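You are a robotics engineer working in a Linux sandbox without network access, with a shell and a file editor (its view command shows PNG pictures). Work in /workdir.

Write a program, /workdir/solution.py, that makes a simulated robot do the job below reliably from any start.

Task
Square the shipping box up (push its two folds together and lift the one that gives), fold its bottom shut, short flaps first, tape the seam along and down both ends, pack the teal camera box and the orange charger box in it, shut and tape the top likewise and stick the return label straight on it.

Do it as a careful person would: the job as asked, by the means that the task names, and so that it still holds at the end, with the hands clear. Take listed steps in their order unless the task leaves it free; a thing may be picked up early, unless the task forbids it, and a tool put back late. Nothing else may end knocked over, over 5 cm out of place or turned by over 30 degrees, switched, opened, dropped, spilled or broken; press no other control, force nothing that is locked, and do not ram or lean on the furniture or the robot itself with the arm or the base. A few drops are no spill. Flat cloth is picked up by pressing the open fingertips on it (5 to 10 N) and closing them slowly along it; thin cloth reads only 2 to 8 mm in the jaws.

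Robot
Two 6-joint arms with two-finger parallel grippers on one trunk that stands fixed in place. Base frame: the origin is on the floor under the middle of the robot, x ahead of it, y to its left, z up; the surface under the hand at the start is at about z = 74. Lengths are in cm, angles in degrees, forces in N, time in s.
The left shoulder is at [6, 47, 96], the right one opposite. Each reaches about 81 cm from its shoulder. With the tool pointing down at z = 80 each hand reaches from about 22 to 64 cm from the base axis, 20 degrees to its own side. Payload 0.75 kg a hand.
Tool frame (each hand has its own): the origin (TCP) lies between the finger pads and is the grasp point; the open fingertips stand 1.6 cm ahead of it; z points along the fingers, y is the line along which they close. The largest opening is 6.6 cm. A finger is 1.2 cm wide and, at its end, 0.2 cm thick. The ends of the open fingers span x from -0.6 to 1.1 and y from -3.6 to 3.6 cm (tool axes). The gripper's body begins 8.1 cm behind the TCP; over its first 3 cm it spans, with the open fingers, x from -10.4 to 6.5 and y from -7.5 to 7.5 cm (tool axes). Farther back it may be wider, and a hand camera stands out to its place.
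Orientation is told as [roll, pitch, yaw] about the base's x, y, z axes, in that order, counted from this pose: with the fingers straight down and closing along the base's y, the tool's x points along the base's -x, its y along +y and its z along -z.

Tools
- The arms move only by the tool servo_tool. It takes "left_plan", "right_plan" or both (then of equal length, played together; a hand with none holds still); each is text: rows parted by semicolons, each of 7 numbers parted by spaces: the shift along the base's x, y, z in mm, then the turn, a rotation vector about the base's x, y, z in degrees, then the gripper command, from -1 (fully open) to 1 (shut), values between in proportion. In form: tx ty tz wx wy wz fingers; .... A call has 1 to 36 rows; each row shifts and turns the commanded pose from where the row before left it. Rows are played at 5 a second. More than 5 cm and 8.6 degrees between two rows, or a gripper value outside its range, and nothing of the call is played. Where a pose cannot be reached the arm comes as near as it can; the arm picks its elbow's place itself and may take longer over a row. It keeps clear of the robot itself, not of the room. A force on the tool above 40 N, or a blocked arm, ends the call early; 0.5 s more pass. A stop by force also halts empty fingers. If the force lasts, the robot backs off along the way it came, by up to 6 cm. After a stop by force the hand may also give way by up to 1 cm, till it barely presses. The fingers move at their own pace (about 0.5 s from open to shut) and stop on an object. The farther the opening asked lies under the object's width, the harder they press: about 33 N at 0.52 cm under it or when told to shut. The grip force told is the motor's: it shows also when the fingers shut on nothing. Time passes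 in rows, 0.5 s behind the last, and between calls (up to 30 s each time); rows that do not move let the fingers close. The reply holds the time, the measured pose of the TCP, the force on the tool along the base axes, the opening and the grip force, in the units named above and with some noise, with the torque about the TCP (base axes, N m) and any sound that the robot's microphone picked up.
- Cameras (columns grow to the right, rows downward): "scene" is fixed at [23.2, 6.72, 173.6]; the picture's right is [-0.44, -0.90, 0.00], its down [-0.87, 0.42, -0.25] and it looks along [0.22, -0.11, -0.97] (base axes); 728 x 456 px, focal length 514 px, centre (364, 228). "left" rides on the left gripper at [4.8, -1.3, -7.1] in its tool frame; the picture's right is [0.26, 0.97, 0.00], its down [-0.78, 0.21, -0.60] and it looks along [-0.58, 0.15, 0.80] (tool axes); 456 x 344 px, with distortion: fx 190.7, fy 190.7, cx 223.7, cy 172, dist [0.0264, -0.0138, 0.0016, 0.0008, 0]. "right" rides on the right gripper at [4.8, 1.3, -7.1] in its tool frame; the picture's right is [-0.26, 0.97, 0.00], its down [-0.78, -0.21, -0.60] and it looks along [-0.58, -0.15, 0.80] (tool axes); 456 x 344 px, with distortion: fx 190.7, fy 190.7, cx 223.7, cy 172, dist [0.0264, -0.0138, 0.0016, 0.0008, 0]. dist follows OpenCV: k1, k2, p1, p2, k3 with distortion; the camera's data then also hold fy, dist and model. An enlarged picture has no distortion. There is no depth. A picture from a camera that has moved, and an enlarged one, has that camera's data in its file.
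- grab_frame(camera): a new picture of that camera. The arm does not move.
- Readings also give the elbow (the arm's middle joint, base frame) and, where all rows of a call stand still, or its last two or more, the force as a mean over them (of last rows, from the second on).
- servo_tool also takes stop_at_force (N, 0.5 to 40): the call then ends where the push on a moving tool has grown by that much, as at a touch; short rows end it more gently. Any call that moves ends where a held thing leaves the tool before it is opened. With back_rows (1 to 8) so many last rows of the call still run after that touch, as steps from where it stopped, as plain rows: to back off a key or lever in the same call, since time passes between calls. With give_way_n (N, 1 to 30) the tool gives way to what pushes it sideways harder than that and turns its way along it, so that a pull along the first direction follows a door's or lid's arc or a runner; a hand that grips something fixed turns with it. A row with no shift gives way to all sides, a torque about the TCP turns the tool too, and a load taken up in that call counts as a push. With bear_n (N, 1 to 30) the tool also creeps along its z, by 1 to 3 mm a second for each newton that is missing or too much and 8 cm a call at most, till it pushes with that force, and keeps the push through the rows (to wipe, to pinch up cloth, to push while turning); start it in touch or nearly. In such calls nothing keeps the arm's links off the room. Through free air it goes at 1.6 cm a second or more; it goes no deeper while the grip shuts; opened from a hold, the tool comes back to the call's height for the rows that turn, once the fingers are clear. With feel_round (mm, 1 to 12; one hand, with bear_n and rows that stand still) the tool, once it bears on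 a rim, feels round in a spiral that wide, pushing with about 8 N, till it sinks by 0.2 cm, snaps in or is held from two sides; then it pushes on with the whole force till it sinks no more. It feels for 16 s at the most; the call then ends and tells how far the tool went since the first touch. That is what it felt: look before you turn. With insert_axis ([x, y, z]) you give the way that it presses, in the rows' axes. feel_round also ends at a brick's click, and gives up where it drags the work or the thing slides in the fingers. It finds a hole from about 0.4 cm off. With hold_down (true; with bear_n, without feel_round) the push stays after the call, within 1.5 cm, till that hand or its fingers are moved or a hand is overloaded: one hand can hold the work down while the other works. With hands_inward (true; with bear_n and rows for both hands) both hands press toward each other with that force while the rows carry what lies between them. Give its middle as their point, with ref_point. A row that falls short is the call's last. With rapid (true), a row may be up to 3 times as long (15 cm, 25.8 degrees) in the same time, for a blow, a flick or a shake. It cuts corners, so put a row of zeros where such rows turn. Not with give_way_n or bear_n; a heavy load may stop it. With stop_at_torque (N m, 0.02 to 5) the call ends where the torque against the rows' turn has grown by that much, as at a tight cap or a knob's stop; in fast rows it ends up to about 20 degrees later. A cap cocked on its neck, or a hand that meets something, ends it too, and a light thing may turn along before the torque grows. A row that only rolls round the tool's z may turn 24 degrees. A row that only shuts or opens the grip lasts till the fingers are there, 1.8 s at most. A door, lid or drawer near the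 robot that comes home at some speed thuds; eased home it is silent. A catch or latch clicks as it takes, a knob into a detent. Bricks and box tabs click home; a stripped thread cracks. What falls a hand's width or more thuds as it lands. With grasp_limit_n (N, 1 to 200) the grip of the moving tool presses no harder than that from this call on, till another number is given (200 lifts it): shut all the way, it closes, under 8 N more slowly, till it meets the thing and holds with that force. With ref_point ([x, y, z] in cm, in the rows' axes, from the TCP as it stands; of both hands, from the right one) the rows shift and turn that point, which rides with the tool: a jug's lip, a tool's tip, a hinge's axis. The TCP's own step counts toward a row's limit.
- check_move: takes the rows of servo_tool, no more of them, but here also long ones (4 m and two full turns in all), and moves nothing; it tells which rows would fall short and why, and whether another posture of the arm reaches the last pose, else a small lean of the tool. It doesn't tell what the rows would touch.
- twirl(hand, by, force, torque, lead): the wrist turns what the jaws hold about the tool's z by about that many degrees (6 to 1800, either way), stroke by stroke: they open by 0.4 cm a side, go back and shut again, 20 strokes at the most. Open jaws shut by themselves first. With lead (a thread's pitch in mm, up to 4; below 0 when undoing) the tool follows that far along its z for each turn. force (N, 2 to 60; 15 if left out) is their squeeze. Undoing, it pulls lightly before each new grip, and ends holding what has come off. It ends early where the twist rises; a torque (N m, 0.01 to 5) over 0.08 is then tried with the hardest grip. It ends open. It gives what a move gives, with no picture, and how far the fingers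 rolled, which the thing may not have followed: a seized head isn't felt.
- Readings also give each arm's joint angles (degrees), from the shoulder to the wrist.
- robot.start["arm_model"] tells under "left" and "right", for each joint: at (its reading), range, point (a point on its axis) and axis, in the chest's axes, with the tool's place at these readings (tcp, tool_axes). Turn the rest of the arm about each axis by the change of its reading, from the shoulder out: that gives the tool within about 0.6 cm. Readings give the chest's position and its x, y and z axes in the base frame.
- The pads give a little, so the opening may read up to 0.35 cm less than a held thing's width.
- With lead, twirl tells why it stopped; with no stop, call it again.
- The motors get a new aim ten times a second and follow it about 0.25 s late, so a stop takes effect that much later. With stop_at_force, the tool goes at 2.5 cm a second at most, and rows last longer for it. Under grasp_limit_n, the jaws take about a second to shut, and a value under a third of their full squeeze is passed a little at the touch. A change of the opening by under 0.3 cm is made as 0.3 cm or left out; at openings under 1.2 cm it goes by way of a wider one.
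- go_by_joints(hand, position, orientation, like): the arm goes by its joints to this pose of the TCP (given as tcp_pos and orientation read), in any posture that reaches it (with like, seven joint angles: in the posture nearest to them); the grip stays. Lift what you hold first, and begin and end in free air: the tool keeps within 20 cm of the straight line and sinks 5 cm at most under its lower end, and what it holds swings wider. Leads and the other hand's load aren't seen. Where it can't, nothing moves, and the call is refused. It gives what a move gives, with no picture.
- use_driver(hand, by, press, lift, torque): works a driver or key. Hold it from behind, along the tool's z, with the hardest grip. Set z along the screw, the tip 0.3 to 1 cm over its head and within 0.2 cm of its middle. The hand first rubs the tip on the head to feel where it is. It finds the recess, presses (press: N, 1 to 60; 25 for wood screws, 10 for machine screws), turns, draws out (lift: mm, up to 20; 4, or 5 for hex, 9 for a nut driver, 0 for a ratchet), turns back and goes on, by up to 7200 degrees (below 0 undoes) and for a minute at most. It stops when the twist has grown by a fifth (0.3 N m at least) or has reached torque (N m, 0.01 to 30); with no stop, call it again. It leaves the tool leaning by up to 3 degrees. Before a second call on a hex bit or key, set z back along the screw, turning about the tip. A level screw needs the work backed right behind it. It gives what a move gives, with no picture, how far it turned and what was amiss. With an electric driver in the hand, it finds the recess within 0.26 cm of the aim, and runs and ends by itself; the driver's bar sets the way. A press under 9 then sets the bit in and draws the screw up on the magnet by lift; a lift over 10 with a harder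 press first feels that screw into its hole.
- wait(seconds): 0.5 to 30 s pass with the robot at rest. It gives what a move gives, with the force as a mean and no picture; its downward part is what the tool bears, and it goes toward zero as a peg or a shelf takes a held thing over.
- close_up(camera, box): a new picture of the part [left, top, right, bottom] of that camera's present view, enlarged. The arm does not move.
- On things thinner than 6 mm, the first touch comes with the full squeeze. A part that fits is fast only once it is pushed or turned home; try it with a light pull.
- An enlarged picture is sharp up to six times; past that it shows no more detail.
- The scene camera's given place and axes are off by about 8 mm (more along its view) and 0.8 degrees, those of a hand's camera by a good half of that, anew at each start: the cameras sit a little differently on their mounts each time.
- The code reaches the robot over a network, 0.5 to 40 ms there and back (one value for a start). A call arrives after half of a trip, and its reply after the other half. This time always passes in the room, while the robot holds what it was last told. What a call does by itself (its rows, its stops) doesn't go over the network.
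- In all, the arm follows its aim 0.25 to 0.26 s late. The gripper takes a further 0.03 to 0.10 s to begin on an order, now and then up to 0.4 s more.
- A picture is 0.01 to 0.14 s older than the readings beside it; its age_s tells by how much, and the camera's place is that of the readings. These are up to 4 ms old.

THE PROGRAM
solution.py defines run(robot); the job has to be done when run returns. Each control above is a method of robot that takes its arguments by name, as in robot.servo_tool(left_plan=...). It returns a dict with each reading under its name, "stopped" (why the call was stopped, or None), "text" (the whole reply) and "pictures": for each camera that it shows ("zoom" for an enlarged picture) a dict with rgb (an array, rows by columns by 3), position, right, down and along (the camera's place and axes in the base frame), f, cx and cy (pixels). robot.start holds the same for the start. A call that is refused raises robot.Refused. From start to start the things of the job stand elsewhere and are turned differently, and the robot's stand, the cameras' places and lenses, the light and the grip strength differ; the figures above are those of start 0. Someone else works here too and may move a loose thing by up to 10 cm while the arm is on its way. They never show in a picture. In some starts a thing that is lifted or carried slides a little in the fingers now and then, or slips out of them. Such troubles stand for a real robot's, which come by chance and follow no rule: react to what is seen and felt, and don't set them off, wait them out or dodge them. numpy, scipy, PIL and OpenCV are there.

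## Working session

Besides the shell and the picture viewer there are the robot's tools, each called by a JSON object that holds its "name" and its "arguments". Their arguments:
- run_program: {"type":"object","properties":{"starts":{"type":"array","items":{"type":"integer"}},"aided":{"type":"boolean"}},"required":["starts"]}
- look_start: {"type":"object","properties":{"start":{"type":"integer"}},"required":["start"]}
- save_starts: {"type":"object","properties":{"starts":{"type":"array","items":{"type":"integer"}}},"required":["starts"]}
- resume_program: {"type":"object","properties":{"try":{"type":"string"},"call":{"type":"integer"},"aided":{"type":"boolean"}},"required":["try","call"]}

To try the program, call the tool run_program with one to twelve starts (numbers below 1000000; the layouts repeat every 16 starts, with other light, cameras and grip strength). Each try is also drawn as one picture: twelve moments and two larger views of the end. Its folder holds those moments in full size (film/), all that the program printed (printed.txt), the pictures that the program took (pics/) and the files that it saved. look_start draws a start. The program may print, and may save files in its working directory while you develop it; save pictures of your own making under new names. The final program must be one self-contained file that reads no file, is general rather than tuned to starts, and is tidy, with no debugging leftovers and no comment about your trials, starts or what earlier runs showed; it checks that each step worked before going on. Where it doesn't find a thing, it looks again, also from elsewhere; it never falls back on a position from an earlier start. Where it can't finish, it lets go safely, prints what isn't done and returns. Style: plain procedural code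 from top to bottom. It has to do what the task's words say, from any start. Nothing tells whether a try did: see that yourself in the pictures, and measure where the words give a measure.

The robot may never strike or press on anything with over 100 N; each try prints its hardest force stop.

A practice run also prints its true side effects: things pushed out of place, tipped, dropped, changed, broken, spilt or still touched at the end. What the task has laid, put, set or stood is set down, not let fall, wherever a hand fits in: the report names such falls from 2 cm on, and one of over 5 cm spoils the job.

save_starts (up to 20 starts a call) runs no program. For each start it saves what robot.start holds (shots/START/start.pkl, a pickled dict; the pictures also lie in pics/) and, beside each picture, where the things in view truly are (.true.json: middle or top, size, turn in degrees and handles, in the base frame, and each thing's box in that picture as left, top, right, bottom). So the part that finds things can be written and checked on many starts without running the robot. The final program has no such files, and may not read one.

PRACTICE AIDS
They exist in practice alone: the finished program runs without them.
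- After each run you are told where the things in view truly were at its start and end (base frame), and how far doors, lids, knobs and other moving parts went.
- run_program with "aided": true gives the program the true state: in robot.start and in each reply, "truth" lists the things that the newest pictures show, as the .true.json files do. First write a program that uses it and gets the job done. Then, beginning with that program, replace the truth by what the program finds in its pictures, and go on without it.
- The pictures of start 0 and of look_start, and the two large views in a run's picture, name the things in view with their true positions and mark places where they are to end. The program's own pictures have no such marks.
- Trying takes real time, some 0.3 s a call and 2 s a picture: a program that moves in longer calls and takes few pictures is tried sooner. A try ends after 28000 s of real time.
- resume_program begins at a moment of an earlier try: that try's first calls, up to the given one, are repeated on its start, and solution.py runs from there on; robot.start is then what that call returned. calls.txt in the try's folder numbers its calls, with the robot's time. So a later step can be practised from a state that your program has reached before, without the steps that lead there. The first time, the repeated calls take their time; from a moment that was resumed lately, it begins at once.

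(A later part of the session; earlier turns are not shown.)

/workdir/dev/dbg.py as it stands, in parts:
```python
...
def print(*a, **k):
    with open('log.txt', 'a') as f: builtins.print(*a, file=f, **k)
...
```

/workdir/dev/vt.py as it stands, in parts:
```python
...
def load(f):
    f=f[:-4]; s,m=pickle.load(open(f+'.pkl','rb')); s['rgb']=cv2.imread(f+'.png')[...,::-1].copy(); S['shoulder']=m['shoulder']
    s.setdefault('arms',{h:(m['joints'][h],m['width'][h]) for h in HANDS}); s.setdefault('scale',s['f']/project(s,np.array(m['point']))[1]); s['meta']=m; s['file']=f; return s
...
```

```bash
cd /workdir; for i in 30 31 32 33 34 35 36 37 38 39 40 41 42 43 44 48; do echo "### e$i"; cat dev/e$i.py | cut -c1-220; done; ls runs | wc -l; du -sh runs; df -h /workdir | tail -1
```

```text
### e30
#LIBS core stub steps
def exp(robot):
    init(robot)
    c, m = np.array([42.1, -5.3, 74]), heading(162)
    P = lambda s, z: c + s*m + z*Z
    set_grip('left', OPEN)
    v=np.cross(m,Z); p,R=look_pose('left', P(-17,16)+19*v, P(-11,18)); go('left',p,R)
    zoom('left',P(-11,15),8); snap('left'); zoom('scene', P(-13,18), 9)
### e31
#LIBS core stub steps
def peek(c,m,tag=''):
    T=S['now']['right_wrist_torque']; lag=joints('right')-S['joints']['right']
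    keep = D['inhand']; rol,G=gun_in_hand(); D['inhand'] = keep
    p,R=pose('right'); P=p+R@rol-c; print('     ',tag,'s,v,z =', f1([P@m,P@np.cross(m,Z),P[2]]), 'lag', f1(lag), 'Tz=%.2f'%(T@R[:,2]), 'psi=%.0f'%math.degrees(math.atan2(-(R@G)[2,2],-(R@G)[:,2]@m)), 'tilt', f1([(R@G)[:,0
def exp(robot):
    init(robot)
    c, m = np.array([42.35, -7.25, 74]), heading(163)
    P = lambda s, z: c + s*m + z*Z
    S['load']['right']=(5.5, turn(Y,-65)@[0,1.7,6.5], D['inhand'][0])
    G=gun_axes(m,80)
    move(right=[at_roller(P(-15, 13), G),at_roller(P(-13.2, 13), G)], step=.5); peek(c,m); mark('wall')
    for F in (2,3,4,5,6,8):
        r=move(right=[(*at_roller(P(-12.65, 13), G),None,F*m),at_roller(P(-12.65, 14.5), G)], step=.4); peek(c,m,F)
        if r.get('heard'): break
        move(right=[at_roller(P(-12.65, 13), G)], step=.4)
    tr(); mark('pressed')
### e32
#LIBS core stub steps
def exp(robot):
    init(robot)
    c, m = np.array([42.35, -7.25, 74]), heading(163); v=np.cross(m,Z)
    P = lambda s, z: c + s*m + z*Z
    G=gun_axes(m,80)
    move(right=[(*at_roller(P(-12.65,18),G),None,7*m)], step=.4); peek(c,m)
    for s,z,Fm,Fz in ((-12.6,18.6,7,1),(-12.5,18.95,6.5,3),(-12.3,19.2,6,4.5),(-12,19.45,5.5,6),(-11.3,19.6,4,7),(-10.3,19.6,2,8),(-7,19.6,2,8)):
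        move(right=[(*at_roller(P(s,z),G),None,Fm*m-Fz*Z)], step=.2); peek(c,m)
    move(right=[at_roller(P(-2,19.6),G)], step=.5); peek(c,m); zoom('scene',P(-9,18),8); mark('top')
### e33
#LIBS core stub steps
def exp(robot):
    init(robot)
    c, m = np.array([42.35, -7.25, 74]), heading(163); v=np.cross(m,Z)
    P = lambda s, z: c + s*m + z*Z
    G=gun_axes(m,80); s=-7
    for hop in (1,1.5,2,3,4):
        move(right=[(None,None,None,FREE),at_roller(P(s,20.6),G),at_roller(P(s+hop,20.6),G)], step=.4); peek(c,m,'up')
        s+=hop
        move(right=[at_roller(P(s,19.6),G),(None,None,None,-9*Z),at_roller(P(s+1,19.6),G)], step=.4); peek(c,m,hop)
        s+=1
    zoom('scene',P(0,18),12)
### e34
#LIBS core stub steps
def exp(robot):
    init(robot)
    c, m = np.array([42.35, -7.25, 74]), heading(163)
    tape_seam(c, m, 18.3); zoom('scene', c+18*Z, 14); snap('left'); mark('taped')
### e35
#LIBS core stub steps
def exp(robot):
    init(robot)
    c,u,v=see_standing()
    fold_long_flaps(c,u,18.1,(-88,0),np.array([42,-11,TABLE]),heading(174)); mark('shut')
    c, m, v = see_standing(); S['box'] = c, m
    set_grip('right',OPEN,grasp_limit_n=20.5)
    S['way'] = take_gun(*see_gun(), m); mark('gun')
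    tape_seam(c, m, 18.3); mark('taped')
    return_gun(S['way'])
    move(left=[(None,None,None,FREE),(S['goal']['left'][0]+4*Z+4*v,)]); park(*HANDS); print(see_standing()); mark('done')
    zoom('scene',c+11*m+14*Z,12)
    w=[look_pose('right',c-22*m-8*v+22*Z,c-11.3*m+14*Z)]; ready(right=w); set_grip('right',OPEN); zoom('right',c-11.3*m+14*Z,7)
### e36
#LIBS core stub steps
def exp(robot):
    init(robot)
    c, m = S['box']; v = np.cross(m, Z)
    tape_seam(c, m, 18.3); mark('taped')
    return_gun(S['way'])
    move(left=[(None,None,None,FREE),(S['goal']['left'][0]+4*Z+4*v,)]); park(*HANDS); print(see_standing()); mark('done')
    zoom('scene',c+11*m+14*Z,12)
    w=[look_pose('right',c-22*m-8*v+22*Z,c-11.3*m+14*Z)]; ready(right=w); set_grip('right',OPEN); zoom('right',c-11.3*m+14*Z,7)
### e37
#LIBS core stub steps
def exp(robot):
    init(robot)
    c, u, v = see_standing()
    turn_over(c, u, np.array([42,-8,TABLE])); park(*HANDS); mark('over')
    c, u, v = see_standing()
    spread_long_flaps(c,u,10.3,np.array([42,3,TABLE]),heading(180)); park(*HANDS); mark('spread')
    c, u, v = see_standing(); print(c,u)
    pack('orange charger box',c,u,-3.5); park('left'); mark('orange')
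    c, u, v = see_standing()
    pack('teal camera box',c,u,3.4); park('left'); see_standing(); mark('packed'); zoom('scene',c+5*Z,14)
### e38
#LIBS core stub steps
def exp(robot):
    init(robot)
    c=np.array([43.55,-11.05,74]); u=unit([-1,.07,0]); to=np.array([42,-8,TABLE]); v=np.cross(u,Z)
    corners = np.array([side * 11.2 * u + z * Z for side in (1, -1) for z in (-11.5, 6.8)])
    def holding(hand, a, out=0., up=0.):
        m, tilt = turn(v, a), np.interp(a, (0, 120, 160, 180), (15, -5, -8, -15))
        axes = tool(m @ (-SIDE[hand] * v * cos(tilt) - Z * sin(tilt)), x=m @ Z)
        return at_tip(c + (to - c) * a / 180 + (up - (corners @ m[2]).min()) * Z + SIDE[hand] * (8.2 + out) * v, axes), axes
    move(**{hand: [(None, None, None, -10 * SIDE[hand] * v)] for hand in HANDS}, step=.4); show()
    move(**{h:[holding(h,a,0,1.) for a in range(0,131,10)] for h in HANDS},step=1.2,twist=5); show(); snap()
    for a in (140,145,150,155,160,170,180):
        move(**{h:[holding(h,a,0,1.)] for h in HANDS},step=1.2,twist=5); show(); snap()
### e39
#LIBS core stub steps
def exp(robot):
    init(robot)
    c, u, v = see_standing(); print(turn(v,13)@-Z, u)
    pack('teal camera box',c,u,4.8,13); park('left'); mark('teal')
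    c, u, v = see_standing()
    pack('orange charger box',c,u,-1.1,0); park('left'); mark('packed')
    c, u, v = see_standing()
    slide_box(c,u,10.3,(-25,-25),np.array([42,-11,TABLE]),heading(174)); park(*HANDS); mark('back')
    c, u, v = see_standing()
    shut_top(c,u,10.3,(-25,-25)); mark('shut')
    c, m, v = see_standing(); S['box'] = c, m
    set_grip('right',OPEN,grasp_limit_n=200)
    S['way'] = take_gun(*see_gun(), m); mark('gun')
    tape_seam(c, m, 10.5); mark('taped')
    return_gun(S['way'])
    move(left=[(None,None,None,FREE),(S['goal']['left'][0]+4*Z+4*v,)]); park(*HANDS); print(see_standing()); mark('done')
    zoom('scene',c+8*Z,14)
### e40
#LIBS core stub steps
def exp(robot):
    init(robot)
    c=np.array([41.9,-6.7,74]); u=heading(160); v=np.cross(u,Z); rim=10.3; aside=2.5
    def pushing(hand, a, off=0.):
        out = SIDE[hand] * u
        radius, outer = np.interp(a, (0, 40, 90), (7, 6, 5.5)), out * cos(a) + Z * sin(a)
        tip = c + 11.2 * out + aside * v + (rim - .3) * Z + radius * (Z * cos(a) - out * sin(a)) + (.6 + off) * outer
        axes = tool(lean(-out, np.interp(a, (0, 90, 150), (30, 22, 0) if hand == 'left' else (8, 12, 0))), x=-out)
        if hand == 'right':
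            axes = turn(u, -np.interp(a, (0, 80, 120), (28, 12, 0))) @ axes
        axes = leaning(hand, tip, axes)
        return at_tip(tip, axes), axes, None, -outer * (0 if off else np.interp(a, (0, 12, 40, 90), (2, 6, 5, 3)))
    def up(): move(**{h: [pushing(h, a, .1) for a in (130,110, 90, 75)] for h in HANDS}, step=1.5); snap(); tr()
    def down(): move(**{h: [pushing(h, a) for a in (90,110,130,140)] for h in HANDS}, step=1.); snap(); tr()
    up(); down(); up(); down(); up(); down()
    for k in range(2): call('wait',seconds=30)
    snap(); tr(); up(); down()
    for k in range(6): call('wait',seconds=30)
    snap(); tr(); up()
    call('wait',seconds=30); snap(); tr()
    call('wait',seconds=30); snap(); tr()
### e41
#LIBS core stub steps
def exp(robot):
    init(robot); move(left=[(None,None,SHUT)]*5,right=[(None,None,SHUT)]*5)
    print(START,S['now']['left_grasp_force'],S['now']['right_grasp_force'])
    if START==3:
        m=heading(168); v=np.cross(m,Z)
        def at(c,s,z,psi):
            axes=gun_axes(m,psi)@GRASP; return c+s*m+z*Z-axes@NOSE, axes
        c=np.array([41,-10,74.]); ready(right=[at(c,0,22,60),at(c,12.65,22,20),at(c,12.65,9,20)])
        for cx in (38,41,45):
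          c=np.array([cx,-10,74.])
          for psi in (26,20,14):
            way=[at(c,0,22,60),at(c,12.65,22,psi)]+[at(c,12.65,z,psi) for z in (12,10,8,6,4,2)]
            print(cx,psi,round(trace('right',way[:4],S['joints']['right'])),f1(solve('right',*way[3],S['joints']['right']),0),check('right',way)[:330].replace('\n',' | '))
### e42
#LIBS core stub steps
def exp(robot):
    init(robot)
    c, u, v = see_standing()
    slide_box(c,u,10.3,(-25,-25),np.array([44,-11.5,TABLE]),heading(174)); park(*HANDS); mark('back')
    c, u, v = see_standing()
    shut_top(c,u,10.3,(-25,-25)); mark('shut')
    c, m, v = see_standing(); S['box'] = c, m
    set_grip('right',OPEN,grasp_limit_n=200)
    S['way'] = take_gun(*see_gun(), m); mark('gun')
    tape_seam(c, m, 10.5); mark('taped')
    return_gun(S['way'])
    move(left=[(None,None,None,FREE),(S['goal']['left'][0]+4*Z+4*v,)]); park(*HANDS); print(see_standing()); mark('done')
    zoom('scene',c+8*Z,14)
### e43
#LIBS core stub steps
def exp(robot):
    init(robot)
    c, u, v = np.array([42,-11,74.]), heading(174), heading(84)
    p, R = on_short_flap('left',c,u,10.3,0,7)[:2]
    ready(left=[(p+8*Z,R),(p,R)])
    for z in (84,):
      for yaw in (0,20):
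        for roll in (0,45,90,-45,-90):
            out=[]
            for slant in (30,40,50,60):
                d=turn(Z,-yaw)@u
                A=tool(lean(-d,slant),x=-d)@turn(Z,roll)
                poses=[(np.array([38,-2,100.]),R),(np.array([42,-5,95.]),A)]+[(np.array([x,-7,z]),A) for x in range(40,20,-1)]
                t=check('left',poses)
                m=re.findall(r'row (\d+): ([^;]*);',t)
                out.append((43-int(m[0][0]),m[0][1][-18:]) if m else t[:60])
            print(z,yaw,roll,out)
    print(t)
### e44
#LIBS core stub steps
def exp(robot):
    init(robot)
    snap(); T=truth(); print(T['return label']); print([ (k,v) for k,v in T.items() if 'goal' in str(v).lower()])
    g=np.array(T['return label']['centre']); a=heading(T['return label']['yaw']); b=np.cross(Z,a)
    zoom('scene',g,10); zoom('scene',np.array([72,-20,80]),9)
    h='left'
    for eye,t in ((g-16*b+13*a+3*Z,g-4*b),(g-24*b-1*Z,g-5*b)):
        p,R=look_pose(h,eye,t); print(h,posture(h,[(p,R)]))
        if posture(h,[(p,R)])[1]<0: continue
        ready(**{h:[(p+8*Z,R),(p,R)]}); go(h,p,R,OPEN); zoom(h,t,7); park(h)
### e48
#LIBS core vision
def exp(robot):
    init(robot); D['strict']=False; D['tag']='cal'
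    t=time.time(); print(calibrate(), time.time()-t); mark('cal')
    D['tag']='start'
    snap()
    look('scene',np.array([43,-10,74.]),28); look('scene',np.array([45,20,77.]),28); look('scene',np.array([48,-48,77.]),24)
    peer('left',np.array([45,18,76.])); peer('right',np.array([46,-12,74.]))
    look('left',np.array([45,18,76.]),26); look('right',np.array([46,-12,74.]),28)
    peer('right',np.array([48,-48,77.]))
    look('right',np.array([48,-48,77.]),24); mark('end')
131
2.1G	runs
/dev/vda        252G  4.4G   77G   6% /
```

```bash
cd /workdir; python3 - <<'E'
import json
for s in range(16):
    T=json.load(open(f'shots/{s}/pics/000_scene.true.json')); T=T if isinstance(T,list) else T['things']
    out=[]
    for t in T:
        if t['name'] in ('shipping box','teal camera box','orange charger box','return label','red tape gun') or 'shipping' not in t['name']:
            c=t.get('centre') or t.get('top')
            out.append(f"{t['name'].replace(' box','')[:12]}({c[0]:.0f},{c[1]:.0f},{t.get('yaw',0):.0f})")
    print(s,' '.join(out))
E
```

```text
0 shipping(42,-12,-90) teal camera(43,11,-116) orange charg(32,23,161) return label(54,18,-90) label feeder(56,18,-90)
1 teal camera(52,8,-76) orange charg(41,11,138) return label(65,12,-85) label feeder(68,12,-85) red tape gun(53,-53,11)
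2 shipping(47,-14,-74) teal camera(41,14,98) orange charg(32,10,99) return label(52,15,-114) label feeder(54,14,-114)
3 shipping(42,0,-70) teal camera(47,27,-158) orange charg(33,25,14) return label(61,30,-112) label feeder(64,30,-112)
4 shipping(44,-9,-76) teal camera(44,23,-25) orange charg(36,12,94) return label(58,17,-87) label feeder(61,17,-87)
5 teal camera(48,23,136) orange charg(35,19,-146) return label(62,22,-84) label feeder(65,22,-84)
6 teal camera(42,23,-7) orange charg(34,12,100) return label(58,19,-100) label feeder(60,18,-100) red tape gun(44,-51,-3)
7 teal camera(47,19,-142) orange charg(34,9,-115) return label(61,14,-108) red tape gun(49,-53,5)
8 shipping(42,-22,-90) teal camera(40,8,-90) orange charg(32,2,-109) return label(54,8,-90) red tape gun(44,-60,10) label feeder(56,8,-90)
9 shipping(37,-12,-85) teal camera(40,18,-85) orange charg(29,12,62) return label(51,15,-116) label feeder(53,14,-116)
10 shipping(37,-4,-82) teal camera(42,31,-112) orange charg(33,28,-89) return label(58,27,-110) label feeder(60,26,-110) red tape gun(44,-44,10)
11 teal camera(48,19,-63) orange charg(33,12,81) return label(59,12,-90) label feeder(62,12,-90)
12 shipping(43,-8,-67) teal camera(47,18,-53) orange charg(36,14,-79) return label(62,21,-83) label feeder(65,21,-83)
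13 teal camera(46,14,179) orange charg(34,20,-175) return label(61,14,-89) label feeder(64,14,-89)
14 shipping(45,-8,-76) teal camera(46,24,-75) orange charg(36,27,3) return label(57,24,-89) label feeder(59,24,-89)
15 shipping(39,-10,-105) teal camera(41,11,-122) orange charg(31,20,-86) return label(52,19,-84) label feeder(54,20,-84) red tape gun(45,-49,29)
```

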